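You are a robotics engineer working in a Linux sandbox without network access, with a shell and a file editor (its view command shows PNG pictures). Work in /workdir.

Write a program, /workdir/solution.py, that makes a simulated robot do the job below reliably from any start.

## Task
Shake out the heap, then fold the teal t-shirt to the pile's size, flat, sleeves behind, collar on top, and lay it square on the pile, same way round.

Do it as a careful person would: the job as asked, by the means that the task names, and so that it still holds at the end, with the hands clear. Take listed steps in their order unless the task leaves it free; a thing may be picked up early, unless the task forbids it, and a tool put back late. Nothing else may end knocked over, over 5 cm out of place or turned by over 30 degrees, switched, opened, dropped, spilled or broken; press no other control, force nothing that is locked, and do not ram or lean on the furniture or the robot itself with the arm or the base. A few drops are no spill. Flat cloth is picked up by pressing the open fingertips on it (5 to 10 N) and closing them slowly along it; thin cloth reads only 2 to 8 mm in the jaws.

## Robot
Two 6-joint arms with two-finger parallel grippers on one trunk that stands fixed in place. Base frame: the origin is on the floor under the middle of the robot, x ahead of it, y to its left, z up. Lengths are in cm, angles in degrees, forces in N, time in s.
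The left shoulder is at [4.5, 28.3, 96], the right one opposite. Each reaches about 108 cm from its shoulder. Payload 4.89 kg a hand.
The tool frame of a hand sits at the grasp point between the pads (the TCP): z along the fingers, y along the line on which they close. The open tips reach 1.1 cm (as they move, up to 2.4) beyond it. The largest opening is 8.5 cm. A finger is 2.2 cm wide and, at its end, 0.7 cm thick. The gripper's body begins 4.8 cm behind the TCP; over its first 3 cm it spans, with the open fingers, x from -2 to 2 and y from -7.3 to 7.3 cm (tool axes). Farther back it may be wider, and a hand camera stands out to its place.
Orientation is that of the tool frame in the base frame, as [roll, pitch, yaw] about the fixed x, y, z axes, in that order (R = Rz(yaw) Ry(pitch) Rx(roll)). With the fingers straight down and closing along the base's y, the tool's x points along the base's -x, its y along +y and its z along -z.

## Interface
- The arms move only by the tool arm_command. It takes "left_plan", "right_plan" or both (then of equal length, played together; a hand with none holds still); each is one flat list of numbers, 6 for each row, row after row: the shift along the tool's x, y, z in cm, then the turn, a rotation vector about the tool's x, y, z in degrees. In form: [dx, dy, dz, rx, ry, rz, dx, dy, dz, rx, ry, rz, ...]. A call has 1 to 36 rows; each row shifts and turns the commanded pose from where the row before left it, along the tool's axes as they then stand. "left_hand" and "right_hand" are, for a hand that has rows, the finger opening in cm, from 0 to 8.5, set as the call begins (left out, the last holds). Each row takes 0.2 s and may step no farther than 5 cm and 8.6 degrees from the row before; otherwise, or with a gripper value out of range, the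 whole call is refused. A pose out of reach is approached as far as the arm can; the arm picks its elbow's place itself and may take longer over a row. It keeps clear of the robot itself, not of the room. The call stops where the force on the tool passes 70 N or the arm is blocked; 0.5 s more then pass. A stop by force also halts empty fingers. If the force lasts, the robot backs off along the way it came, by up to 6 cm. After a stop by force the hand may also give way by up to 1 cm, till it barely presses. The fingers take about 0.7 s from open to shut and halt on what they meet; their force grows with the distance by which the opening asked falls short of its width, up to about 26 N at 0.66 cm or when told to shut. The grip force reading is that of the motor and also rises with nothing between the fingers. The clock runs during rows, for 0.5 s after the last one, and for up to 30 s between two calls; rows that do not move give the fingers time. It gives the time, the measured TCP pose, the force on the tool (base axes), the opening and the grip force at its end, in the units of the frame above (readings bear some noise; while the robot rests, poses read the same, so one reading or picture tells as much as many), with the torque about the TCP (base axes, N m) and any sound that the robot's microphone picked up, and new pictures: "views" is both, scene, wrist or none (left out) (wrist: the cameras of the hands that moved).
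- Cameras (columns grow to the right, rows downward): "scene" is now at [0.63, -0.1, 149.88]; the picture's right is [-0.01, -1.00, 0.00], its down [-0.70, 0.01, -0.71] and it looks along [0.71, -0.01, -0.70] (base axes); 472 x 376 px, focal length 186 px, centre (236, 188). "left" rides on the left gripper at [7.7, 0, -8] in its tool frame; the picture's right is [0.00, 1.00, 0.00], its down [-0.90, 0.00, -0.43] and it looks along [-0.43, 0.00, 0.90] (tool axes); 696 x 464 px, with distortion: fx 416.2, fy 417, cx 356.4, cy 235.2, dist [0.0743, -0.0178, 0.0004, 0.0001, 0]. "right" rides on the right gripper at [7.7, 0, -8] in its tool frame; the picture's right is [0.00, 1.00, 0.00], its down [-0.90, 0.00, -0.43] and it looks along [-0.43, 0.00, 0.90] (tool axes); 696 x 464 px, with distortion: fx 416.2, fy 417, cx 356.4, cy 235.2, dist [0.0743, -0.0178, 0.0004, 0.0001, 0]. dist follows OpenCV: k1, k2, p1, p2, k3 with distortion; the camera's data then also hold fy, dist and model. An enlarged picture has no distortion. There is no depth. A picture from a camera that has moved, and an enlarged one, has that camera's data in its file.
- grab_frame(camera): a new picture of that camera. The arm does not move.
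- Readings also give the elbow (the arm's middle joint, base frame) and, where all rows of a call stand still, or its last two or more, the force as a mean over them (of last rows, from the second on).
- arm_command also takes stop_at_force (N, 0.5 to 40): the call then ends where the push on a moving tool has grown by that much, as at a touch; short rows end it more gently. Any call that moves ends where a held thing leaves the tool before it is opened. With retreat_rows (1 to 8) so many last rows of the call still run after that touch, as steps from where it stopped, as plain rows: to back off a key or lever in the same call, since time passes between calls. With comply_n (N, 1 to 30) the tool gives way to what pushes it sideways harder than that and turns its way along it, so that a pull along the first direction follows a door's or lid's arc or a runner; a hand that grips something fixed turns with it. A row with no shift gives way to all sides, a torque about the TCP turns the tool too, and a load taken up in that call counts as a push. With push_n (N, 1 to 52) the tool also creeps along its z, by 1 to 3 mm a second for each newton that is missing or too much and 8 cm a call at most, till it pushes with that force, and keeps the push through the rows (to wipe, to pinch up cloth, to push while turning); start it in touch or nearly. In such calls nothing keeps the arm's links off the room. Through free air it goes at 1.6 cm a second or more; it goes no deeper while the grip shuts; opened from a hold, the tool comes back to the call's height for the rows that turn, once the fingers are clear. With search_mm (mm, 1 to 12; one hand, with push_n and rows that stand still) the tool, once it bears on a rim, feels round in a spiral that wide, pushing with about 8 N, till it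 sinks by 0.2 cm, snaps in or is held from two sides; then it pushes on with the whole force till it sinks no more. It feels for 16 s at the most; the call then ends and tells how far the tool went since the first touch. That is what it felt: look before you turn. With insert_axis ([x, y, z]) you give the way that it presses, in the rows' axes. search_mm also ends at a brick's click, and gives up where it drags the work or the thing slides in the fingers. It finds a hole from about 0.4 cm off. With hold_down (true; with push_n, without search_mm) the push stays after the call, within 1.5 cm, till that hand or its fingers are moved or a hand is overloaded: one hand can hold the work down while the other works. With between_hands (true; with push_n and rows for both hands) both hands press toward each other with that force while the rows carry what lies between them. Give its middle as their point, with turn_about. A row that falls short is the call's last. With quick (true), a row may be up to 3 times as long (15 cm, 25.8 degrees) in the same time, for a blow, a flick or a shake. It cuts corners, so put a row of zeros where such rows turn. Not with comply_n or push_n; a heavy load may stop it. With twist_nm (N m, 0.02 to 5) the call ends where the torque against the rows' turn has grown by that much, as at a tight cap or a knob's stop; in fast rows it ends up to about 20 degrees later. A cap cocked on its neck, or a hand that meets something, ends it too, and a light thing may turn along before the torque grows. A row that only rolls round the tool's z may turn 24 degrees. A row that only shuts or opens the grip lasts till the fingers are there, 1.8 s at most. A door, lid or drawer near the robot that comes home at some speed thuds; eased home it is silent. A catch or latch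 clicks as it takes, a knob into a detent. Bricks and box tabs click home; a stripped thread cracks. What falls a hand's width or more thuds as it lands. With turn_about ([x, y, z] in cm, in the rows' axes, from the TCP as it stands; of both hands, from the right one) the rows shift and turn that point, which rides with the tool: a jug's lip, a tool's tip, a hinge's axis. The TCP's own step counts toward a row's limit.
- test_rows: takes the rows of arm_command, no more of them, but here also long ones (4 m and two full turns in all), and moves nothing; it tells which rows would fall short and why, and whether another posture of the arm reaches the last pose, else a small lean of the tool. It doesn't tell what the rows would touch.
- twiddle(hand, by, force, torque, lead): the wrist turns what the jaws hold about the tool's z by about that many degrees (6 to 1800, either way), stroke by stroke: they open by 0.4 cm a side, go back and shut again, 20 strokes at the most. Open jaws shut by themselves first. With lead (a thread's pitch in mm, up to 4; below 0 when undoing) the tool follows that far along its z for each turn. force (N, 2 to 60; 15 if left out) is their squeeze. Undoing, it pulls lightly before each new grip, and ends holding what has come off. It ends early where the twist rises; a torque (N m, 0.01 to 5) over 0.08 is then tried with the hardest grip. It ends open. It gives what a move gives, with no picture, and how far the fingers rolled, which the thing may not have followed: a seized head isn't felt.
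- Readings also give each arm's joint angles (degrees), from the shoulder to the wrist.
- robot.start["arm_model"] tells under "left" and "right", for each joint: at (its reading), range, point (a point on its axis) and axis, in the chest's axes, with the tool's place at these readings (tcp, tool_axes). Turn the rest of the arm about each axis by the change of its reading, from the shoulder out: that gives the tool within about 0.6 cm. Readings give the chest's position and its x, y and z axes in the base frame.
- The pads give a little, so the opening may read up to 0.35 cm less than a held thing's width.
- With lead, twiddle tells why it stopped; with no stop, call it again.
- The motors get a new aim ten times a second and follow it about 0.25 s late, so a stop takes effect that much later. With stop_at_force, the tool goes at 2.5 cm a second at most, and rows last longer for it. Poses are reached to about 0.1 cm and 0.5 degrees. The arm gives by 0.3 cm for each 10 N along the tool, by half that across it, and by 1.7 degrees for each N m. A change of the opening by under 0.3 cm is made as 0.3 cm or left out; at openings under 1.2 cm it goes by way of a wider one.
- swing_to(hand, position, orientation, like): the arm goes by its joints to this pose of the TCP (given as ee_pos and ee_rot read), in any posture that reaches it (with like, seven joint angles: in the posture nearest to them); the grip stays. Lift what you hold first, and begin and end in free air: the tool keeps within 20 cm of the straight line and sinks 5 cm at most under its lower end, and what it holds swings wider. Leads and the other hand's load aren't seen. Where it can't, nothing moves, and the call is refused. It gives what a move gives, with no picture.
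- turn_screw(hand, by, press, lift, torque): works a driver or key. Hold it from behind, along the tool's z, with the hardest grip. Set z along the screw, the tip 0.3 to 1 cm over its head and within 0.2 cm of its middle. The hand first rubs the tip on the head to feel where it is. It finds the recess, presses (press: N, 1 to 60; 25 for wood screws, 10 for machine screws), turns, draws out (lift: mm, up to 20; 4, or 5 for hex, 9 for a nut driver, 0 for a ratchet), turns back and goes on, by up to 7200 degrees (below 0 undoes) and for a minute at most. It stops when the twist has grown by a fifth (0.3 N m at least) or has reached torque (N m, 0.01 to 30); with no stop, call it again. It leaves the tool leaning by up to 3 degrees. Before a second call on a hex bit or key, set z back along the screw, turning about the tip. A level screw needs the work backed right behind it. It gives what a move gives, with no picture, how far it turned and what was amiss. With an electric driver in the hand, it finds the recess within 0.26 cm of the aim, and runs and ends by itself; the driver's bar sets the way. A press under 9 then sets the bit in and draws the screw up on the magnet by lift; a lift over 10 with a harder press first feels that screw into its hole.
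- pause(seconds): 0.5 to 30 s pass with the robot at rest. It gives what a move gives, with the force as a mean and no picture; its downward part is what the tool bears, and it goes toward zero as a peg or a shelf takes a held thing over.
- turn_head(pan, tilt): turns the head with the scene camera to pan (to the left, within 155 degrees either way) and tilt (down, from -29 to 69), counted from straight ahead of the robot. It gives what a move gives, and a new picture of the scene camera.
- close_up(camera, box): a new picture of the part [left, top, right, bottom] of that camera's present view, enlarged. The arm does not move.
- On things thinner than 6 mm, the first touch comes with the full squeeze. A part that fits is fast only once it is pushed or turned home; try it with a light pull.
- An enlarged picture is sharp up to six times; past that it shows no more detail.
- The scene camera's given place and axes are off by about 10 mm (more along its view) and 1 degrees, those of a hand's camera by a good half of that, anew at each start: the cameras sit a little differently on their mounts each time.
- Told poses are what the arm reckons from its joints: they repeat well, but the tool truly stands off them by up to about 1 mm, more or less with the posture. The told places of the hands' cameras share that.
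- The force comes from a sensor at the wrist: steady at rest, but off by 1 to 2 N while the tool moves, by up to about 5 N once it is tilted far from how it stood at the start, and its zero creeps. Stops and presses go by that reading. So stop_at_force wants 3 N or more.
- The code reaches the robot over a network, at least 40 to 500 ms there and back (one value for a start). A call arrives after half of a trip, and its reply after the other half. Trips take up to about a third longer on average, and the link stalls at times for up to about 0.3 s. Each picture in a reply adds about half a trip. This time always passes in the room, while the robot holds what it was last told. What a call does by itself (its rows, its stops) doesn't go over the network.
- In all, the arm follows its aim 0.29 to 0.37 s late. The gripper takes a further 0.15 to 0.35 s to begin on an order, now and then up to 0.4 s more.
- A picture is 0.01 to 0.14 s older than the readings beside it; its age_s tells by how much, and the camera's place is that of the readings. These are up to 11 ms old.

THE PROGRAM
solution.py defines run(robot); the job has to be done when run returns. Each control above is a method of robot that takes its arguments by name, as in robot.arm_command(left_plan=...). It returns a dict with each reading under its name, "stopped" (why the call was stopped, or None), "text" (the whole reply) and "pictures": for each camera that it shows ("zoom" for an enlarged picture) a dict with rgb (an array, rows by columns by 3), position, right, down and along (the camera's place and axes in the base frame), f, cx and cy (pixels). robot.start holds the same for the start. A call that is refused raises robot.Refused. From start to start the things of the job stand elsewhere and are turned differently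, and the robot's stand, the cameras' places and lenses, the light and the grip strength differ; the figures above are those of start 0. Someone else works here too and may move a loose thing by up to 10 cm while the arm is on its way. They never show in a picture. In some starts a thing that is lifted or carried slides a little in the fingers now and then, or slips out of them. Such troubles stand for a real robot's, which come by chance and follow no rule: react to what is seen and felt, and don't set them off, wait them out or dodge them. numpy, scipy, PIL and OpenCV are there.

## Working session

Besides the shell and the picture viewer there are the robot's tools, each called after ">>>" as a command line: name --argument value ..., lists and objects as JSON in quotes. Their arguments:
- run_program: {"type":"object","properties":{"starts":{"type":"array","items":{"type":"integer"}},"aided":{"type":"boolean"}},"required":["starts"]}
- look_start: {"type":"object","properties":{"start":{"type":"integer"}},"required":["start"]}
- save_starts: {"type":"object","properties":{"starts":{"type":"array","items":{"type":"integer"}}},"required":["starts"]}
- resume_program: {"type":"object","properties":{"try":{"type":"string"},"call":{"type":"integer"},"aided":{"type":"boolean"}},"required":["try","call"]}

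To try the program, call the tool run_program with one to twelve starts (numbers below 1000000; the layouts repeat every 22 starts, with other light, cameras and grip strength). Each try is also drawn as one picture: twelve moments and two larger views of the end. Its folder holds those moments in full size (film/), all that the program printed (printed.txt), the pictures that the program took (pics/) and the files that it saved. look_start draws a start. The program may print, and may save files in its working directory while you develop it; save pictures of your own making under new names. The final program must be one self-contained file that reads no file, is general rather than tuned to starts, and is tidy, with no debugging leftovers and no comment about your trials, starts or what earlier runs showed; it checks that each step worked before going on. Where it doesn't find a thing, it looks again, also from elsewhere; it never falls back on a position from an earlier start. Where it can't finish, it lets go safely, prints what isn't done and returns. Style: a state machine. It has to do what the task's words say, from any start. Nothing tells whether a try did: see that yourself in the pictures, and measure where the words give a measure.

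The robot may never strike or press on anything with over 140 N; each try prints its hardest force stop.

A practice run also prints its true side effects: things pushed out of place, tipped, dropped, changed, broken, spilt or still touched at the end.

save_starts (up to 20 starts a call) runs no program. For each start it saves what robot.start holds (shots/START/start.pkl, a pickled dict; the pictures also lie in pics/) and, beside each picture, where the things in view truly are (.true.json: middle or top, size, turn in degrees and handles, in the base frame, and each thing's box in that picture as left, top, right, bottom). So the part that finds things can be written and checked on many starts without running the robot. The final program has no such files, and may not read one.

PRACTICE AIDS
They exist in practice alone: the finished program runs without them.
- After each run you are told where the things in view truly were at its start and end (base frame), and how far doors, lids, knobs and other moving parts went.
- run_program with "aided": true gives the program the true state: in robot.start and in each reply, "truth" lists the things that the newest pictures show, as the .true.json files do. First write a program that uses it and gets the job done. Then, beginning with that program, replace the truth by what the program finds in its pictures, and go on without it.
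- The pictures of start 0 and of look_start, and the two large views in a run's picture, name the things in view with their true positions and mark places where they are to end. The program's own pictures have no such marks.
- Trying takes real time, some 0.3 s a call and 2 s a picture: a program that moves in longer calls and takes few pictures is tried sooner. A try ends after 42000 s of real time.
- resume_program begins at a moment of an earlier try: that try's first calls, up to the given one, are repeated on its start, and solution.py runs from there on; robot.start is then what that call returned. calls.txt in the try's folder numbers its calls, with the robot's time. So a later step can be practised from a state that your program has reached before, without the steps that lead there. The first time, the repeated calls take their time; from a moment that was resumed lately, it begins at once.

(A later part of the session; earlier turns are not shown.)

```bash
cd /workdir; wc -l dev/main.py; sed -n 1,420p dev/main.py
```

```text
1013 dev/main.py
"""Shake out a heaped t-shirt, fold it to the size of a pile and lay it on the pile.

Lengths are in cm and angles in degrees, in the base frame. A hand's pose is
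[x, y, z, yaw, lean_x, lean_y]: the place of its shut fingertips, its turn about the
vertical, and how far the fingers point away from straight down.
"""
import itertools
from contextlib import suppress

import cv2
import numpy as np
from scipy.ndimage import gaussian_filter1d, map_coordinates, maximum_filter1d
from scipy.optimize import least_squares
from scipy.spatial.transform import Rotation

HANDS = ("left", "right")
SIDE = {"left": 1, "right": -1}
OTHER = {"left": "right", "right": "left"}

# The arm's build: first axis, offsets of the wrist, and upper arm plus forearm.
ARM_ROOT = {"left": np.array([6.0, 42.0, 96.0]), "right": np.array([6.0, -42.0, 96.0])}
WRIST_ASIDE, WRIST_LINK, TOOL_LENGTH, ARM_LENGTH = 13.35, 10.0, 24.2, 81.6
TIP = 2.4

BITE = 3.0          # opening with which cloth is pinched
INSET = 2.0         # a pinch's distance from the cloth's edge
PRESS = 7           # N on the fingertips while they close
SHOULDER = 14.5     # how far from its middle the shirt is held to lay it flat

# Where a side's crease is held: (toward the collar, how far inside the pile's edge).
# The shoulders spread a little in the last fold, so that end is folded narrower.
CREASE = ((-7.5, 0.9), (-40.8, 0.3))

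# The last fold: a wide bite makes a ridge that carries every layer, and hands that roll
# inward keep the sides from flaring. The left hand leans more, to reach across to the pile.
WIDE_BITE = 7.5
LEAN = {"left": 24, "right": 10}
ROLL = 24
SPLAY = 3.6         # how far the collar's end hangs ahead of the hands
MOST_TILT = 50
PAT = 0.0           # how far above the pile the shut fingertips would be in a pat

TOLERANCE = 2.3     # by how much the folded shirt may differ from the pile
MOST_SHAKES, MOST_LAYS, MOST_FOLDS, MOST_TROUBLES = 10, 4, 3, 12

# Half the outline of a small t-shirt from neck to hem: (toward the collar, sideways).
PATTERN = np.array([(-1.1, 0), (-0.8, 3), (0, 5.2), (-1.5, 6.8), (-4.8, 13.2), (-11.2, 24.8),
                    (-19.2, 19.6), (-18.2, 15.9), (-43.5, 15.3), (-43.5, 0)])
CUFF_TOP, CUFF_LOW, ARMPIT, HEM_CORNER = PATTERN[5:9]


class Trouble(Exception):
    """A step did not work."""


# ---------------------------------------------------------------- geometry

def unit(v):
    return np.asarray(v, float) / (np.linalg.norm(v) + 1e-9)


def heading(v):
    return float(np.degrees(np.arctan2(v[1], v[0])))


def direction(angle):
    return np.array([np.cos(np.radians(angle)), np.sin(np.radians(angle))])


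def wrap(angle):
    return (angle + 180) % 360 - 180


class Frame:
    """A place and a heading on the table; its first axis points to a garment's collar."""

    def __init__(self, origin, angle):
        self.origin, self.angle = np.asarray(origin, float), wrap(angle)
        self.ahead, self.aside = direction(angle), direction(angle + 90)

    def world(self, points):
        return self.origin + np.asarray(points) @ [self.ahead, self.aside]

    def local(self, points):
        return (np.asarray(points) - self.origin) @ np.transpose([self.ahead, self.aside])


def pose(xy, z, yaw=0.0, lean=(0, 0)):
    return np.array([xy[0], xy[1], z, yaw, lean[0], lean[1]], float)


def raised(q, dz):
    return q + [0, 0, dz, 0, 0, 0]


def tool_frame(q):
    """The TCP and the tool's axes at a pose."""
    c, s = direction(q[3])
    lean = Rotation.from_rotvec([q[5], -q[4], 0], degrees=True).as_matrix()
    axes = lean @ [[-c, -s, 0], [-s, c, 0], [0, 0, -1]]
    return q[:3] - TIP * axes[:, 2], axes


def pose_of(tip, axes, yaw):
    """The pose with these fingertips and tool axes, its yaw counted near the one given."""
    lean = unit(axes[:2, 2]) * np.degrees(np.arccos(np.clip(-axes[2, 2], -1, 1)))
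    upright = Rotation.from_rotvec([-lean[1], lean[0], 0], degrees=True).apply(axes[:, 0])
    return np.array([*tip, yaw + wrap(heading(-upright) - yaw), *lean])


def arm_heading(hand, point):
    d = point[:2] - ARM_ROOT[hand][:2]
    return heading(d) + SIDE[hand] * np.degrees(np.arcsin(WRIST_ASIDE / np.linalg.norm(d)))


def spare_reach(hand, q):
    tcp, axes = tool_frame(q)
    wrist = tcp - TOOL_LENGTH * axes[:, 2]
    out = direction(arm_heading(hand, wrist))
    joint = wrist - WRIST_LINK * unit(np.cross(axes[:, 2], [-out[1], out[0], 0])) - ARM_ROOT[hand]
    return ARM_LENGTH - np.hypot(joint[:2] @ out, joint[2])


def within_reach(hand, q, outward=None):
    """The pose, leant outward as far as the arm needs to get there."""
    q = q.copy()
    for _ in range(75):
        if spare_reach(hand, q) > 0.6:
            return q
        q[4:] += direction(arm_heading(hand, q)) if outward is None else outward
    raise Trouble(f"the {hand} hand cannot reach {q[:3].round()}")


def ridge_pose(hand, frame, spot, z, roll=0, tilt=0):
    """A pose that closes along a garment, rolled toward its middle and tilted toward its collar."""
    side = SIDE[hand]
    turn = Rotation.from_euler("yxz", [-tilt, -side * (LEAN[hand] + roll), frame.angle], degrees=True)
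    axes = turn.as_matrix() @ tool_frame(pose((0, 0), 0, -90 * side))[1]
    return pose_of([*frame.world(spot), z], axes, frame.angle - 90 * side)


def pinch_pose(hand, xy, z, closing, other=None):
    """A pose with both fingertips level that closes about along the heading `closing`.

    Where the other hand works close by, at `other`, camera and wrist keep away from it.
    """
    arm, options = arm_heading(hand, xy), []
    gap = np.inf if other is None else np.linalg.norm(other - xy)
    for off, half_turn in itertools.product(range(-80, 91, 10), (-90, 90)):
        twist = wrap(closing + off + half_turn - arm)
        ahead = direction(arm + twist)
        for lean in sorted(range(-38, 25, 2), key=abs) if abs(twist) < 140 else ():
            q = pose(xy, z, arm + twist, ahead * lean)
            if gap < 20 and (lean < 0 or q[4:] @ unit(other - xy) < np.interp(gap, (9, 14), (19, 9))):
                continue
            if spare_reach(hand, q) > 0.8:
                options.append((abs(off) + 1.5 * abs(lean) + 0.02 * abs(twist), q))
                break
    if not options:
        raise Trouble(f"the {hand} hand cannot pinch at {xy.round()}")
    return min(options, key=lambda option: option[0])[1]


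# ---------------------------------------------------------------- arms

class Arms:
    """Moves the hands through poses and keeps their latest readings."""

    def __init__(self, robot):
        self.robot, self.last = robot, dict(robot.start)
        self.yaw, self.unloaded = dict.fromkeys(HANDS, 0.0), {}

    def call(self, name, **arguments):
        try:
            reply = getattr(self.robot, name)(**arguments)
        except self.robot.Refused as refusal:
            raise Trouble(f"{name} was refused: {refusal}") from refusal
        self.last.update(reply)
        return reply

    def tool(self, hand):
        axes = Rotation.from_euler("xyz", self.last[hand + "_ee_rot"], degrees=True).as_matrix()
        return np.array(self.last[hand + "_ee_pos"], float), axes

    def at(self, hand):
        tcp, axes = self.tool(hand)
        q = pose_of(tcp + TIP * axes[:, 2], axes, self.yaw[hand])
        self.yaw[hand] = q[3]
        return q

    def holds(self, hand):
        return 0.06 < self.last[hand + "_width"] < 2.5

    def play(self, paths, opening=None, **options):
        """Runs one row for each pose of the paths, and checks that the hands got there."""
        length = len(next(iter(paths.values())))
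        for first in range(0, length, 36):
            arguments = dict(options)
            for hand, path in paths.items():
                frames = [self.tool(hand)] + [tool_frame(q) for q in path[first:first + 36]]
                rows = [[*(a.T @ (q - p)), *Rotation.from_matrix(a.T @ b).as_rotvec(degrees=True)]
                        for (p, a), (q, b) in zip(frames, frames[1:])]
                arguments[hand + "_plan"] = np.round(rows, 4).ravel().tolist()
                if opening is not None:
                    arguments[hand + "_hand"] = opening
            stopped = self.call("arm_command", **arguments).get("stopped")
            miss = 0
            for hand, path in paths.items():
                gaps = [np.linalg.norm(self.tool(hand)[0] - tool_frame(q)[0])
                        + np.linalg.norm(self.tool(hand)[1] - tool_frame(q)[1])
                        for q in path[first:first + 36]]
                self.yaw[hand] = path[first + int(np.argmin(gaps))][3]
                miss = max(miss, gaps[-1])
            if stopped or miss > 2:
                raise Trouble(stopped or "a hand fell short of its aim")

    def move(self, ways, step=4.6, quick=False, rest=0, opening=None):
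        """Takes each hand through its list of poses, the hands keeping pace with each other."""
        step, turn = (2 * step, 23) if quick else (step, 8.2)
        paths = {hand: [self.at(hand)] for hand in ways}
        ways = {hand: paths[hand] + list(way) for hand, way in ways.items()}
        for leg in range(1, len(next(iter(ways.values())))):
            count = 1
            while True:
                part = {hand: [within_reach(hand, q) for q in
                               np.linspace(way[leg - 1], way[leg], count + 1)[1:]]
                        for hand, way in ways.items()}
                worst = 0
                for hand in ways:
                    frames = [tool_frame(q) for q in paths[hand][-1:] + part[hand]]
                    for (p, a), (q, b) in zip(frames, frames[1:]):
                        angle = np.degrees(Rotation.from_matrix(a.T @ b).magnitude())
                        worst = max(worst, np.linalg.norm(q - p) / step, angle / turn)
                if worst <= 1 or count > 100:
                    break
                count = max(count + 1, int(count * worst))
            for hand in ways:
                paths[hand] += part[hand] + part[hand][-1:] * quick
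        self.play({hand: path[1:] + path[-1:] * rest for hand, path in paths.items()},
                  opening, quick=quick)

    def stay(self, hands, rows=1, opening=None, **options):
        for hand in hands:
            options[hand + "_plan"] = [0] * 6 * rows
            if opening is not None:
                options[hand + "_hand"] = opening
        self.call("arm_command", **options)

    def check_hold(self, hands):
        for hand in hands:
            if not self.holds(hand):
                raise Trouble(f"the {hand} hand does not hold the cloth")

    def carry(self, ways, **options):
        self.move(ways, **options)
        self.check_hold(ways)

    def feel(self, hand, depth):
        """Goes down till the fingertips touch something, and returns their height."""
        plan = {hand + "_plan": [0, 0, 1, 0, 0, 0] * depth}
        if not self.call("arm_command", stop_at_force=4, **plan).get("stopped"):
            raise Trouble(f"the {hand} hand felt nothing below it")
        return self.at(hand)[2]

    def press(self, hands, force):
        """Feels its way down till the fingertips bear on what lies below them."""
        for _ in range(5):
            self.stay(hands, 2, push_n=force)
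            hands = [hand for hand in hands if self.last[hand + "_ft_force"][2] < self.unloaded[hand] + 1]
            if not hands:
                return

    def pinch(self, poses, thickness=0.3, hover=16, bite=BITE):
        """Comes down on the cloth from above, presses on it and closes the fingers."""
        apart = 8 * (len(poses) - 1)
        self.move({hand: [q + [-apart / 2, apart * SIDE[hand], hover + 8, 0, 0, 0], raised(q, hover)]
                   for hand, q in poses.items()}, quick=True, opening=bite)
        self.unloaded = {hand: self.last[hand + "_ft_force"][2] for hand in poses}
        sunk = thickness - (bite / 8.5) ** 2
        self.move({hand: [raised(q, sunk + 3), raised(q, sunk + 0.5)] for hand, q in poses.items()})
        empty = list(poses)
        for again in range(3):
            if again:
                self.stay(empty, opening=bite + 0.5 * again)
                self.move({hand: [raised(poses[hand], sunk + dz) for dz in (2, 0.5)] for hand in empty})
            self.press(empty, PRESS + again)
            self.stay(empty, 1, opening=0, push_n=PRESS + again)
            empty = [hand for hand in poses if not self.holds(hand)]
            if not empty:
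                break
        self.check_hold(poses)

    def shake(self, hands, depth):
        self.play({hand: [raised(self.at(hand), dz) for dz in (-depth, -depth, 0, 0) * 2]
                   for hand in hands}, quick=True)
        self.check_hold(hands)

    def release(self, hands, opening=BITE + 0.5, step=4.6):
        self.stay(hands, opening=opening)
        self.move({hand: [self.at(hand) - np.r_[back * self.tool(hand)[1][:, 2], 0, 0, 0] for back in (4, 12)]
                   for hand in hands}, step)


# ---------------------------------------------------------------- cameras

def camera_axes(view):
    return np.array([view["right"], view["down"], view["along"]])


def lens(view):
    matrix = [[view["f"], 0, view["cx"]], [0, view.get("fy", view["f"]), view["cy"]], [0, 0, 1]]
    distortion = view.get("dist")
    return np.array(matrix, float), np.zeros(5) if distortion is None else np.array(distortion, float)


def sight_lines(view, pixels):
    """Directions through these pixels, in the camera's axes."""
    flat = cv2.undistortPoints(np.asarray(pixels, float).reshape(-1, 1, 2) + 0.5, *lens(view))
    return np.c_[flat[:, 0], np.ones(len(flat))]


def remounted(view, mount):
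    """The view with its camera turned by mount[:3] and shifted by mount[3:] in its own axes."""
    right, down, along = Rotation.from_rotvec(mount[:3], degrees=True).as_matrix() @ camera_axes(view)
    position = view["position"] + mount[3:] @ camera_axes(view)
    return dict(view, right=right, down=down, along=along, position=position)


def calibrate(views):
    """Finds how the hand cameras sit on their mounts, from spots that several views share.

    Takes (hand, view) pairs; returns each hand's correction and the spots' places.
    """
    sift, spots = cv2.SIFT_create(2500, contrastThreshold=0.01), []
    for _, view in views:
        grey = cv2.GaussianBlur(cv2.cvtColor(view["rgb"], cv2.COLOR_RGB2GRAY), (0, 0), 0.8)
        keys, looks = sift.detectAndCompute(cv2.createCLAHE(2, (6, 6)).apply(grey), None)
        spots.append((sight_lines(view, [key.pt for key in keys]), looks))

    def meet(mounts, i, j, a, b):
        """How far two bundles of sight lines miss each other (px), where, and how far away."""
        one, two = (remounted(views[k][1], mounts.reshape(2, 6)[HANDS.index(views[k][0])])
                    for k in (i, j))
        a, b, base = a @ camera_axes(one), b @ camera_axes(two), two["position"] - one["position"]
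        normal = np.cross(a, b)
        size = np.linalg.norm(normal, axis=1) + 1e-9
        depth = (np.cross(base, b) * normal).sum(1) / size ** 2
        miss = normal @ base / size / np.maximum(depth, 20) * one["f"]
        return miss, one["position"] + a * depth[:, None], depth

    mounts, pairs = np.zeros(12), []
    for i, j in itertools.combinations(range(len(views)), 2):
        matches = [m for m, n in cv2.BFMatcher().knnMatch(spots[i][1], spots[j][1], k=2)
                   if m.distance < 0.75 * n.distance]
        a = spots[i][0][[m.queryIdx for m in matches]]
        b = spots[j][0][[m.trainIdx for m in matches]]
        miss, _, depth = meet(mounts, i, j, a, b)
        good = (abs(miss) < 25) & (depth > 20) & (depth < 200)
        pairs.append((i, j, a[good], b[good]))
    for scale in (5, 1.5, 0.6):
        mounts = least_squares(lambda m: np.concatenate([meet(m, *p)[0] for p in pairs] + [m / 2]),
                               mounts, loss="cauchy", f_scale=scale).x
    places = [place[abs(miss) < 1] for miss, place, _ in (meet(mounts, *p) for p in pairs)]
    return dict(zip(HANDS, mounts.reshape(2, 6))), np.vstack(places)


class Plan:
    """A picture redrawn as seen from straight above, true to scale at the height z."""

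    SCALE, SIZE = 5, np.array([84, 112])

    def __init__(self, view, z):
        self.corner = np.array([88, view["position"][1]]) + self.SIZE / 2
        xy = self.place(np.moveaxis(np.indices(self.SIZE * self.SCALE), 0, -1))
        seen = (np.dstack([xy, np.full(xy.shape[:2], z)]) - view["position"]) @ camera_axes(view).T
        x, y = np.moveaxis(seen[..., :2] / np.maximum(seen[..., 2:], 1), -1, 0)
        matrix, (k1, k2, p1, p2, k3) = lens(view)
        r = np.minimum(x * x + y * y, 2)
        gain = 1 + k1 * r + k2 * r ** 2 + k3 * r ** 3
        u = matrix[0, 2] + matrix[0, 0] * (x * gain + 2 * p1 * x * y + p2 * (r + 2 * x * x))
        v = matrix[1, 2] + matrix[1, 1] * (y * gain + 2 * p2 * x * y + p1 * (r + 2 * y * y))
        self.rgb = cv2.remap(view["rgb"], np.float32(u - 0.5), np.float32(v - 0.5), cv2.INTER_LINEAR)

    def place(self, cells):
        return self.corner - (np.asarray(cells) + 0.5) / self.SCALE

    def cell(self, points):
        return (self.corner - points) * self.SCALE - 0.5


def teal(rgb):
    r, g, b = np.moveaxis(cv2.GaussianBlur(rgb, (0, 0), 0.8).astype(np.float32), -1, 0)
    return (g - r > 0.22 * g + 3) & (b - r > 0.12 * g) & (b < 1.15 * g) & (b > 0.62 * g)


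def tints(rgb):
    """Hue and strength of the colours, leaving out the dark and the teal."""
    hsv = cv2.cvtColor(cv2.GaussianBlur(rgb, (0, 0), 0.8), cv2.COLOR_RGB2HSV).astype(int)
    return 2 * hsv[..., 0], hsv[..., 1] * (hsv[..., 2] > 45) * ~teal(rgb)


def blobs(mask):
    """The outlines of a mask's patches, the largest first."""
    clean = cv2.morphologyEx(mask.astype(np.uint8), cv2.MORPH_OPEN, np.ones((3, 3), np.uint8))
    found = cv2.findContours(clean, cv2.RETR_EXTERNAL, cv2.CHAIN_APPROX_NONE)[0]
    return sorted(found, key=cv2.contourArea, reverse=True)


def resampled(line, step):
    run = np.r_[0, np.cumsum(np.linalg.norm(np.diff(line, axis=0), axis=1))]
    return np.stack([np.interp(np.arange(0, run[-1], step), run, c) for c in line.T], 1)


# ---------------------------------------------------------------- garments

def pattern_rim():
    """Points round the whole pattern, and the outward direction at each."""
    points = resampled(np.vstack([PATTERN, PATTERN[-2::-1] * [1, -1]]), 0.8)
    along = np.roll(points, -1, 0) - np.roll(points, 1, 0)
    return points, along[:, ::-1] * [1, -1] / np.linalg.norm(along, axis=1, keepdims=True)
```

```bash
cd /workdir; sed -n 420,720p dev/main.py
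```

```text
    return points, along[:, ::-1] * [1, -1] / np.linalg.norm(along, axis=1, keepdims=True)


RIM, RIM_OUT = pattern_rim()
HEM = RIM[:, 0] < -29
BODY = (RIM[:, 0] < -22) | (abs(RIM[:, 1]) < 12)
YOKE = {s: (RIM[:, 0] > -20) & (s * RIM[:, 1] > -13) & ((RIM[:, 0] > -6) | (s * RIM[:, 1] > 0))
        for s in (1, -1)}
FLANK = BODY & (RIM[:, 1] < np.where(RIM[:, 0] > -20, 6, 0))


class Shape:
    """A garment's outline in a plan."""

    STEP = 0.25

    def __init__(self, plan, blob):
        self.plan = plan
        self.mask = cv2.drawContours(np.zeros(plan.rgb.shape[:2], np.uint8), [blob], 0, 1, -1)
        self.inner = plan.place(np.argwhere(self.mask))
        self.area, self.middle = len(self.inner) / plan.SCALE ** 2, self.inner.mean(0)
        inside, outside = (cv2.distanceTransform(m, cv2.DIST_L2, 5) for m in (self.mask, 1 - self.mask))
        self.depths = np.where(self.mask, inside - 0.5, 0.5 - outside) / plan.SCALE
        rim = gaussian_filter1d(plan.place(blob[:, 0, ::-1]), 1.5, axis=0, mode="wrap")
        self.rim = resampled(np.vstack([rim, rim[:1]]), self.STEP)
        if cv2.contourArea(np.float32(self.rim), oriented=True) < 0:
            self.rim = self.rim[::-1]

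    def depth(self, points):
        """How far inside the outline the points lie."""
        cells = np.moveaxis(self.plan.cell(np.atleast_2d(points)), -1, 0)
        return map_coordinates(self.depths, cells, order=1, mode="nearest")

    def corners(self):
        """The outline's sharp points, each with the direction in which it points."""
        n = int(3 / self.STEP)
        a, b = self.rim - np.roll(self.rim, n, 0), np.roll(self.rim, -n, 0) - self.rim
        turn = np.degrees(np.arctan2(a[:, 0] * b[:, 1] - a[:, 1] * b[:, 0], (a * b).sum(1)))
        sharp = (turn >= min(40, turn.max())) & (turn == maximum_filter1d(turn, 2 * n, mode="wrap"))
        return [(self.rim[i], unit(unit(a[i]) - unit(b[i]))) for i in np.flatnonzero(sharp)]

    def edges(self, corner, longest=24):
        """The two straight edges that leave a corner, the shorter one first."""
        first, found = np.argmin(np.linalg.norm(self.rim - corner, axis=1)), []
        for way in (1, -1):
            line = self.rim[(first + way * np.arange(2, int(longest / self.STEP))) % len(self.rim)]
            n = 4
            while n < len(line) - 1 and np.ptp(line[:n + 1] @ direction(heading(line[n] - line[0]) + 90)) < 0.7:
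                n += 1
            found.append(line[n - 1] - corner)
        return sorted(found, key=np.linalg.norm)

    def unlike_sleeve(self, corner):
        """How little a corner looks like a sleeve's tip: square, with a cuff for one edge."""
        short, long = self.edges(corner)
        return (abs(np.linalg.norm(short) - np.linalg.norm(CUFF_TOP - CUFF_LOW))
                + max(0, np.linalg.norm(long) - 15) / 2
                + abs(abs(wrap(heading(long) - heading(short))) - 87) / 8)

    def inside(self, point, out, inset=INSET):
        """The place for a pinch at the edge that faces `out` near `point`."""
        line = point + np.outer(np.arange(5, -8, -0.1), out)
        deep = np.flatnonzero(self.depth(line) > 0)
        if not len(deep):
            raise Trouble("an edge of the shirt is not where it should be")
        return line[deep[0]] - inset * out

    def fit(self, part, angles=range(0, 360, 8)):
        """Lays a part of the pattern on the outline; returns the mean misfit and the frame."""
        points = np.vstack([RIM[part], RIM[part] - 1.5 * RIM_OUT[part]])
        wanted = np.repeat([0, 1.4], part.sum())

        def misfit(x):
            return self.depth(Frame(x[:2], x[2]).world(points)) - wanted

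        def cost(x):
            return np.minimum(abs(misfit(x)), 3).mean()

        anchors = [p * [1, s] for p in (CUFF_TOP, HEM_CORNER) for s in (1, -1)
                   if np.linalg.norm(RIM[part] - p * [1, s], axis=1).min() < 1]
        seeds = [[*Frame(corner, angle).world(-anchor), angle] for corner, _ in self.corners()
                 for anchor in anchors for angle in angles]
        best = min((least_squares(misfit, seed, loss="cauchy", f_scale=0.6, diff_step=1e-4).x
                    for seed in sorted(seeds, key=cost)[:4]), key=cost)
        return cost(best), Frame(best[:2], best[2])

    def shows_print(self):
        """Whether the print that marks the shirt's front is in sight."""
        rgb = self.plan.rgb.astype(float)
        cloth = np.median(rgb[self.mask > 0], axis=0)
        pale = (self.depths > 0.8) & (rgb[..., 0] > cloth[1]) & (rgb[..., 2] > cloth[1])
        return pale.sum() / self.plan.SCALE ** 2 > 1

    def box(self, toward=None):
        """Frame, length and width of a folded garment; its collar end has the blunter corners."""
        def lopsided(angle):
            frame = Frame(self.middle, angle)
            return abs(self.depth(frame.world(frame.local(self.rim) * [1, -1]))).mean()

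        _, size, angle = cv2.minAreaRect(np.float32(self.rim))
        angle = toward if toward is not None else angle + 90 * (size[1] > size[0])
        frame = Frame(self.middle, min(angle + np.arange(-12, 12.1, 0.5), key=lopsided))
        low, high = frame.local(self.rim).min(0), frame.local(self.rim).max(0)
        middle = (low + high) / 2
        turned = toward is None and middle[0] < 0
        return Frame(frame.world(middle), frame.angle + 180 * turned), *(high - low)


def find_shirt(view, z):
    plan = Plan(view, z)
    found = blobs(teal(plan.rgb))
    if not found or cv2.contourArea(found[0]) < 80 * plan.SCALE ** 2:
        return None
    return Shape(plan, found[0])


def find_pile(view, z):
    """The top shirt of the pile: a plain, strongly coloured oblong."""
    plan = Plan(view, z)
    hue, strength = tints(plan.rgb)
    for blob in blobs(strength > 115)[:4]:
        if cv2.contourArea(blob) < 150 * plan.SCALE ** 2:
            break
        depths = Shape(plan, blob).depths
        inner, around = depths > 1, abs(depths + 3) < 1
        strong = strength > (np.median(strength[inner]) + np.median(strength[around])) / 2
        same = abs(wrap(hue - np.median(hue[inner]))) < 23
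        for top in blobs(strong & same & (depths > -3))[:1]:
            shape = Shape(plan, top)
            _, length, width = shape.box()
            if shape.area > max(200, 0.82 * length * width) and 1.05 < length / width < 1.5:
                return shape
    return None


# ---------------------------------------------------------------- the job

class Job:
    """The state machine: each state does one step, checks it and returns the next state."""

    def __init__(self, robot):
        self.arms = Arms(robot)
        self.mounts = self.table = self.front = None
        self.pile = self.pile_size = self.pile_top = self.pile_hue = None
        self.shape = self.frame = self.sleeve = self.laid_by = None
        self.shakes = self.lays = self.folds = self.troubles = self.misses = 0
        self.drawn = 0.0
        self.undone = "the shirt is not shaken out, folded or laid on the pile"

    # -- looking

    @staticmethod
    def overhead(hand, xy, z):
        """The pose from which the hand's camera looks straight down at xy."""
        yaw = arm_heading(hand, np.array(xy)) - 158 * SIDE[hand]
        return pose(xy + 2.5 * direction(yaw), z, yaw, -25 * direction(yaw))

    def picture(self, hand):
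        view = self.arms.call("grab_frame", camera=hand)["pictures"][hand]
        return remounted(view, self.mounts[hand]) if self.mounts else view

    def go_overhead(self):
        self.arms.move({"left": [self.overhead("left", (74, 11), 128)],
                        "right": [self.overhead("right", (78, -30), 128)]},
                       quick=True, rest=1, opening=8.5)

    def park(self, hand):
        self.arms.move({hand: [pose((54, 36 * SIDE[hand]), self.table + 32)]}, quick=True)

    def picture_from(self, hand, xy, height):
        self.arms.move({hand: [self.overhead(hand, xy, self.table + height)]}, quick=True, rest=1, opening=8.5)
        return self.picture(hand)

    def level(self, xy):
        """The height of what lies under the shirt at xy."""
        on_pile = (abs(self.pile.local(xy)) < self.pile_size / 2 + 2.5).all()
        return self.pile_top if on_pile else self.table

    def see_shirt(self, height=0.4):
        self.go_overhead()
        shape = find_shirt(self.picture("left"), self.table + height)
        if not shape or shape.middle[1] < -10:
            level = self.level(shape.middle) if shape else self.table
            shape = find_shirt(self.picture("right"), level + height) or shape
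        if not shape:
            self.park("right")
            shape = find_shirt(self.picture_from("left", (90, 20), 45), self.table + height)
        if not shape:
            raise Trouble("the shirt is not in sight")
        self.shape = shape
        return shape

    def see_pile(self):
        """Finds the pile, feels its height once, and measures it from straight above."""
        self.park("left")
        for spot in ((78, -30), (76, -48), (80, -12), (76, 8)):
            shape = find_pile(self.picture_from("right", spot, 55), self.table + 3)
            if not shape:
                continue
            if self.pile_top is None:
                self.arms.move({"right": [pose(shape.middle, self.table + 15)]}, quick=True, opening=0)
                self.pile_top = self.arms.feel("right", 14)
                self.arms.move({"right": [raised(self.arms.at("right"), 10)]})
            shape = find_pile(self.picture_from("right", shape.middle, 44), self.pile_top - 1)
            if shape:
                self.pile, *size = shape.box()
                self.pile_size = np.add(size, 0.4)
                self.pile_hue = np.median(tints(shape.plan.rgb)[0][shape.mask > 0])
                return
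        raise Trouble("the pile is not in sight")

    def free_middle(self, half_width):
        """The y nearest the robot's middle at which something this wide lies clear of the pile."""
        corners = self.pile.world(self.pile_size / 2 * list(itertools.product((1, -1), repeat=2)))
        return float(np.clip(corners[:, 1].max() + half_width + 2, 3, 16))

    # -- states

    def survey(self):
        """Calibrates the hand cameras, and finds the table's top, its front edge and the pile."""
        views = []
        for left, right in ((pose((66, 22), 116), pose((66, -26), 116)),
                            (pose((78, 26), 116, -90), pose((78, -30), 116, 90))):
            self.arms.move({"left": [left], "right": [right]}, quick=True, rest=1, opening=8.5)
            views += [(hand, self.picture(hand)) for hand in HANDS]
        self.go_overhead()
        views += [(hand, self.picture(hand)) for hand in HANDS]
        mounts, spots = calibrate(views)
        heights = spots[spots[:, 2] > 40, 2]
        if len(heights) < 60:
            raise Trouble("the table is not in sight")
        level = max(heights, key=lambda z: (abs(heights - z) < 0.4).sum())
        on_top = spots[abs(spots[:, 2] - level) < 0.6]
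        self.mounts, self.table = mounts, float(np.median(on_top[:, 2]))
        self.front = float(np.percentile(on_top[:, 0], 1)) - 1.8
        self.see_pile()
        return self.look

    def look(self):
        """Sees how the shirt lies and picks the step that brings it nearer to lying face up.

        Laying it by an end that lies near turns it over, so it comes right from face up with
        the collar far or from face down with the collar near. Else the hands must swap sides.
        """
        shape = self.see_shirt()
        self.sleeve, face_up, may_lay = None, shape.shows_print(), self.lays < MOST_LAYS
        if self.is_strip(shape):
            return self.draw_pile_near
        if shape.area > 700:
            misfit, self.frame = shape.fit(BODY)
            turn = abs(self.frame.angle)
            spread = misfit < 1 and shape.area > 1150 and np.ptp(shape.rim @ self.frame.ahead) > 40
            if spread and face_up and misfit < 0.7 and self.laid_by == "shoulders" and self.lies_square():
                return self.fold_left_side
            if spread and may_lay and (turn < 40 if face_up else turn > 140):
                return self.lay_by_shoulders
            may_lay = may_lay and not spread
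            misfit, self.frame = shape.fit(HEM, np.r_[-36:37:8, 144:217:8])
            if misfit < 0.5 and may_lay and self.laid_by != "hem":
                return self.lay_by_hem
            (misfit, self.frame), side = min(((shape.fit(YOKE[s]), s) for s in (1, -1)),
                                             key=lambda fit: fit[0][0])
            if misfit < 0.55 and may_lay and abs(self.frame.angle) < 60:
                return self.lay_by_shoulders
            if misfit < 0.55 or spread:
                self.frame = shape.fit(BODY)[1] if spread else self.frame
                self.sleeve = (self.frame.world(CUFF_TOP * [1, side]),
                               "left" if (side > 0) == face_up else "right")
        return self.shake_out if self.shakes < MOST_SHAKES else self.give_up

    def lies_square(self):
        """Whether the shirt lies straight ahead at its full length, both sleeves out at its sides."""
        rim = self.frame.local(self.shape.rim)
        return (self.shape.area > 1270 and abs(self.frame.angle) < 7 and np.ptp(rim[:, 0]) > 41.3
                and min(rim[:, 1].max(), -rim[:, 1].min()) > 19)

    def first_grip(self):
        """The hand and pose to lift the shirt with, at a sleeve's tip where one shows."""
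        shape = self.shape

        def rank(corner):
            if self.sleeve:
                return np.linalg.norm(corner - self.sleeve[0])
            if shape.area < 450:
                return -corner @ direction(-70)
            return shape.unlike_sleeve(corner) - corner[0] / 10

        corners = sorted((corner for corner, _ in shape.corners()), key=rank)
        corner = corners[self.misses % len(corners)]
        hand = "left" if corner[1] > 0 else "right"
        if self.sleeve and not self.misses:
            hand = self.sleeve[1]
        inward = unit(sum(shape.edges(corner, 6.5)))
        spot = corner + 1.7 * inward
        return hand, pinch_pose(hand, spot, self.level(spot), heading(inward) + 90)

    def shake_out(self):
        """Hangs the shirt by a corner, takes its lowest one too, shakes it and lays it down."""
        arms, table = self.arms, self.table
        self.undone = "the shirt is not shaken out, folded or laid on the pile"
        self.shakes, self.lays, self.laid_by = self.shakes + 1, 0, None
```

```bash
cd /workdir; sed -n 720,1013p dev/main.py
```

```text
        self.shakes, self.lays, self.laid_by = self.shakes + 1, 0, None
        first, grip = self.first_grip()
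        second, side = OTHER[first], SIDE[first]
        self.park(second)
        arms.pinch({first: grip})
        top = pose((81, 3), table + 57, grip[3])
        clear = 44 if self.level(self.shape.middle) > table else 15
        arms.carry({first: [raised(grip, clear), top]})
        arms.shake([first], 12)

        length = self.hanging_length(top)
        aside = pose((self.front + 4, 7 + 28 * side), table + length - 21 - 2 * side, grip[3])
        touch = pose((top[0] - 2, aside[1] - 37 * side), table + length, grip[3])
        watch = pose((self.front + 4, 3 - 8 * side), table + 30)
        arms.move({first: [touch, aside], second: [arms.at(second), watch]}, step=3.5)
        arms.check_hold([first])
        tail = find_shirt(self.picture(second), table + 0.4)
        if not tail:
            raise Trouble("the shirt's lower end is not in sight")
        point, out = max(tail.corners(), key=lambda corner: corner[0] @ (0.15, -side))
        arms.pinch({second: pinch_pose(second, point - 1.7 * out, self.level(point), heading(out) + 90)})

        yaws = {hand: arms.at(hand)[3] for hand in HANDS}
        middle = self.free_middle(20)

        def pair(x, span, height):
            return {h: pose((x, middle + SIDE[h] * span / 2), table + height, yaws[h]) for h in HANDS}

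        span = length - 8
        arms.carry({first: [arms.at(first), pair(78, span, 42)[first]],
                    second: [raised(arms.at(second), 14), pair(78, span, 42)[second]]})
        while span < 56 and arms.last["right_ft_force"][1] - arms.last["left_ft_force"][1] < 3:
            span += 2.5
            arms.carry({hand: [q] for hand, q in pair(78, span, 42).items()})
        arms.shake(HANDS, 8)
        way = [pair(self.front + dx, span - 1, dz) for dx, dz in ((36, 32), (11, 7), (2, 1.5))]
        arms.carry({hand: [step[hand] for step in way] for hand in HANDS}, step=3.5)
        arms.release(HANDS)
        self.misses, self.undone = 0, "the shirt is not folded or laid on the pile"
        return self.look

    def hanging_length(self, top):
        """How far the shirt hangs below the fingertips, as the head camera sees it."""
        view = self.arms.call("grab_frame", camera="scene")["pictures"]["scene"]
        below = lens(view)[0] @ camera_axes(view) @ (raised(top, -18)[:3] - view["position"])
        found = [blob for blob in blobs(teal(view["rgb"]))
                 if cv2.pointPolygonTest(blob, tuple(below[:2] / below[2]), True) > -12]
        if not found:
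            raise Trouble("the hanging shirt is not in sight")
        lines = sight_lines(view, found[0][:, 0]) @ camera_axes(view)
        lowest = (lines[:, 2] / lines[:, 0]).min() * (top[0] - view["position"][0]) + view["position"][2]
        return float(np.clip(top[2] - lowest, 36, 54))

    def lay(self, place, outward, length):
        """Lifts the shirt by two like places on its edge, shakes it and draws it out flat.

        `place` and the `outward` heading there are in the pattern's axes; the shirt hangs
        by `length` below them.
        """
        arms, frame = self.arms, self.frame
        self.lays += 1
        grips = {}
        for hand in HANDS:
            side = SIDE[hand] * np.sign(frame.ahead[0])
            out = frame.angle + side * outward
            spot = self.shape.inside(frame.world(np.multiply(place, (1, side))), direction(out))
            grips[hand] = pinch_pose(hand, spot, self.level(spot), out)
        line = (grips["left"] - grips["right"])[:2]
        span, turn, middle = np.linalg.norm(line) + 0.3, 90 - heading(line), max(12, self.free_middle(23))
        arms.pinch(grips)

        def through(*steps):
            return {hand: [pose((self.front + x, middle + SIDE[hand] * span / 2), self.table + height, grip[3] + turn)
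                           for x, height in steps] for hand, grip in grips.items()}

        arms.carry({hand: [raised(grips[hand], 12), *way] for hand, way in through((14, length + 9)).items()})
        arms.shake(HANDS, 8)
        arms.carry(through((-4, length + 2), (3, length - 2), (length - 2.2, 11),
                           (length - 5.5, 1.5), (length + 2.5, 1.3)), step=3.5)
        arms.release(HANDS)
        return self.look

    def lay_by_hem(self):
        self.laid_by = "hem"
        return self.lay(HEM_CORNER - (0, INSET), 180, -HEM_CORNER[0] - INSET - BITE / 2)

    def lay_by_shoulders(self):
        self.laid_by = "shoulders"
        drop = np.interp(SHOULDER, PATTERN[:6, 1], PATTERN[:6, 0])
        return self.lay((drop, SHOULDER), 25, drop - HEM_CORNER[0] - INSET - BITE / 2)

    def fold_side(self, side):
        """Lifts a side by its crease till the sleeve hangs free, and lays it down over the sleeve."""
        arms, frame = self.arms, self.frame
        half, out = self.pile_size[1] / 2, side * frame.aside
        grips = {hand: pinch_pose(hand, frame.world((x, side * (half - spare))), self.table, heading(out))
                 for hand, (x, spare) in zip(HANDS, CREASE)}
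        arms.pinch(grips, hover=8)

        def through(*steps):
            return {hand: [raised(grip, height) - np.r_[inward * out, 0, 0, 0, 0] for inward, height in steps]
                    for hand, grip in grips.items()}

        arms.carry(through((1.9, 7.2), (6.4, 13), (14.3, 17)), step=3, rest=2)
        arms.carry(through((13.9, 14), (6.2, 4.6), (2.8, 2.2), (0.2, 1.0)), step=2)
        arms.release(HANDS)
        self.park("right")

    def fold_left_side(self):
        self.fold_side(1)
        misfit, self.frame = self.see_shirt(0.6).fit(FLANK)
        outermost = self.frame.local(self.shape.rim)[:, 1].max()
        if misfit > 0.9 or abs(outermost - self.pile_size[1] / 2) > 2:
            raise Trouble("the first side did not fold as it should")
        return self.fold_right_side

    def fold_right_side(self):
        self.fold_side(-1)
        self.see_strip()
        return self.draw_pile_near

    def see_strip(self):
        if not self.is_strip(self.see_shirt(0.8)):
            raise Trouble("the sides are not folded as they should be")
        self.frame = self.shape.box(0)[0]

    def is_strip(self, shape):
        """Whether the shirt lies face up, lengthwise, with both sides folded under."""
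        _, length, width = shape.box(0)
        return (length > 39 and abs(width - self.pile_size[1]) < TOLERANCE
                and shape.area > 0.85 * length * width and shape.shows_print())

    def hang(self):
        """How far the collar's end hangs below the hands in the last fold."""
        return self.pile_size[0] + 0.3 - WIDE_BITE / 2

    def tilt_to_reach(self, nearer=0.0):
        """The least tilt with which the hands reach over the pile's far end, or None."""
        length, width = self.pile_size
        for tilt in range(10, MOST_TILT + 1, 5):
            poses = {hand: ridge_pose(hand, self.pile, (length / 2 - SPLAY - nearer, SIDE[hand] * (width / 2 - 2.5)),
                                      self.pile_top + self.hang(), ROLL, tilt) for hand in HANDS}
            if all(spare_reach(hand, q) > 0.8 for hand, q in poses.items()):
                return tilt
        return None

    def slide_pile(self, distance):
        """Slides the pile along its length, pushing low on one end with the open fingertips."""
        pile, way = self.pile, np.sign(distance)
        touch = -way * (self.pile_size[0] / 2 + 1.3)
        lean = pile.ahead * (20 if way > 0 else 0)
        path = [within_reach("right", pose(pile.world((touch + x, 0)), self.table + height, pile.angle, lean),
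                             pile.ahead)
                for x, height in ((-3 * way, 16), (-3 * way, -0.5), (distance, -0.5),
                                  (distance - 2.5 * way, -0.5), (distance - 3 * way, 16))]
        self.arms.move({"right": path[:1]}, quick=True, opening=8.5)
        self.arms.move({"right": path[1:2]}, step=3)
        self.arms.move({"right": path[2:3]}, step=0.6)
        with suppress(Trouble):
            self.arms.move({"right": path[3:4]}, step=3)
        self.arms.move({"right": path[3:]}, step=3)

    def draw_pile_near(self):
        """Draws the pile nearer for the while, if the left hand cannot reach over it."""
        self.see_pile()
        for _ in range(3):
            if self.tilt_to_reach():
                break
            before = self.pile
            distance = next((d for d in np.arange(0.5, 12, 0.5) if self.tilt_to_reach(d)), 12)
            self.slide_pile(-distance - 0.5)
            self.see_pile()
            self.drawn -= before.local(self.pile.origin)[0]
        if not self.tilt_to_reach():
            raise Trouble("the pile is out of reach")
        return self.fold_in_half

    def fold_in_half(self):
        """Lifts the strip across its middle and lays it on the pile, the collar's half on top."""
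        self.see_strip()
        self.folds += 1
        arms, strip, pile, level = self.arms, self.frame, self.pile, self.pile_top
        length, hang, tilt = self.pile_size[0], self.hang(), self.tilt_to_reach()
        line = strip.local(self.shape.rim)[:, 0].max() - hang - WIDE_BITE / 2
        asides = {hand: strip.local(self.shape.inside(strip.world((line, 9 * side)), side * strip.aside,
                                                      INSET + (LEAN[hand] - 10) / 40))[1]
                  for hand, side in SIDE.items()}

        def through(*steps):
            return {hand: [ridge_pose(hand, frame, (x, asides[hand]), *rest) for frame, x, *rest in steps]
                    for hand in HANDS}

        arms.pinch({hand: way[0] for hand, way in through((strip, line, self.table)).items()},
                   thickness=0.6, hover=8, bite=WIDE_BITE)
        far, near = length / 2 - SPLAY, length / 2 - hang - 0.3
        arms.carry(through((strip, line, self.table + 9, ROLL), (strip, line + 2, self.table + 17, ROLL),
                           (strip, line + 4, level + hang + 3, ROLL), (pile, far, level + hang + 3, ROLL, tilt)),
                   step=3, rest=3)
        arms.carry(through((pile, far, level + hang - 1.8, ROLL, tilt),
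                           (pile, near + 4, level + 5.5, ROLL / 2, max(tilt, 45)),
                           (pile, near, level + 2.5, 0, 50)), step=2)
        arms.release(HANDS, opening=3.2, step=1.5)
        self.undone = "the shirt does not lie neatly on the pile"
        return self.pat_flat

    def pat_flat(self):
        """Pats the air out of the folded shirt with the open fingertips, row by row."""
        length, width = self.pile_size
        self.park("left")
        way = []
        for x, y in itertools.product(np.linspace(length / 2 - 4, 2.5 - length / 2, 5), (width / 8, -width / 8)):
            spot = self.pile.world((x, y))
            down = within_reach("right", pose(spot, self.pile_top + PAT, self.pile.angle), self.pile.ahead)
            way += [raised(down, 4.5), down, down, raised(down, 4.5)]
        self.arms.move({"right": [raised(way[0], 4)]}, opening=8.5)
        self.arms.move({"right": way})
        return self.inspect

    def inspect(self):
        """Checks that the shirt is a neat oblong, face up, that just covers the pile."""
        self.park("left")
        shape = find_shirt(self.picture_from("right", self.pile.origin, 44), self.pile_top + 1.5)
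        if not shape:
            raise Trouble("the shirt is not on the pile")
        self.shape = shape
        self.frame, *size = shape.box(self.pile.angle)
        hue, strength = tints(shape.plan.rgb)
        pile = blobs((strength > 115) & (abs(wrap(hue - self.pile_hue)) < 20) & (shape.depths > -8))
        both = np.vstack([shape.rim, *(shape.plan.place(blob[:, 0, ::-1]) for blob in pile)])
        spread = np.ptp(self.frame.local(both), axis=0) - np.minimum(size, self.pile_size)
        if spread.max() > TOLERANCE or shape.area < 0.83 * np.prod(size) or not shape.shows_print():
            print("The shirt does not lie neatly on the pile.")
            return self.look if self.folds < MOST_FOLDS else self.give_up
        self.undone = None
        return self.put_pile_back if self.drawn > 1.5 else None

    def put_pile_back(self):
        distance, self.drawn = self.drawn, 0.0
        self.slide_pile(distance + 1.2)
        self.pile = Frame(self.pile.world((distance, 0)), self.pile.angle)
        return self.inspect

    def let_go(self):
        """Sets down on the free table what the hands may hold, and takes them clear."""
        arms = self.arms
        if self.table is None:
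            return
        shut = {hand: arms.at(hand) for hand in HANDS if arms.last[hand + "_width"] < 2.5}
        if any(q[2] > self.table + 8 for q in shut.values()):
            shift = (78, 10) - np.mean([q[:2] for q in shut.values()], axis=0)
            with suppress(Trouble):
                for hand in set(HANDS) - set(shut):
                    self.withdraw(hand)
                arms.move({hand: [pose(q[:2] + shift * part, z, q[3], q[4:]) for part, z in
                                  ((0, max(q[2], self.table + 14)), (1, max(q[2], self.table + 14)), (1, self.table + 8))]
                           for hand, q in shut.items()})
        with suppress(Trouble):
            arms.stay(HANDS, opening=5)
        for hand in sorted(HANDS, key=lambda hand: arms.at(hand)[0]):
            self.withdraw(hand)

    def withdraw(self, hand):
        with suppress(Trouble):
            q = self.arms.at(hand)
            self.arms.move({hand: [raised(q, max(0, self.table + 20 - q[2]))]})
            self.park(hand)

    def recover(self):
        """After a step that failed: lets go, and starts over from what there is to see."""
        self.troubles, self.misses = self.troubles + 1, self.misses + 1
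        self.let_go()
        if self.troubles >= MOST_TROUBLES:
            return self.give_up
        if self.pile is None:
            return self.survey
        return self.look if self.undone else self.inspect

    def give_up(self):
        self.let_go()
        if self.drawn > 1.5:
            with suppress(Trouble):
                self.put_pile_back()
        print(f"Not done: {self.undone or 'the last check of the pile'}.")


def run(robot):
    job = Job(robot)
    state = job.survey
    while state:
        try:
            state = state()
        except Trouble as trouble:
            print(f"{state.__name__}: {trouble}")
            state = job.recover
```

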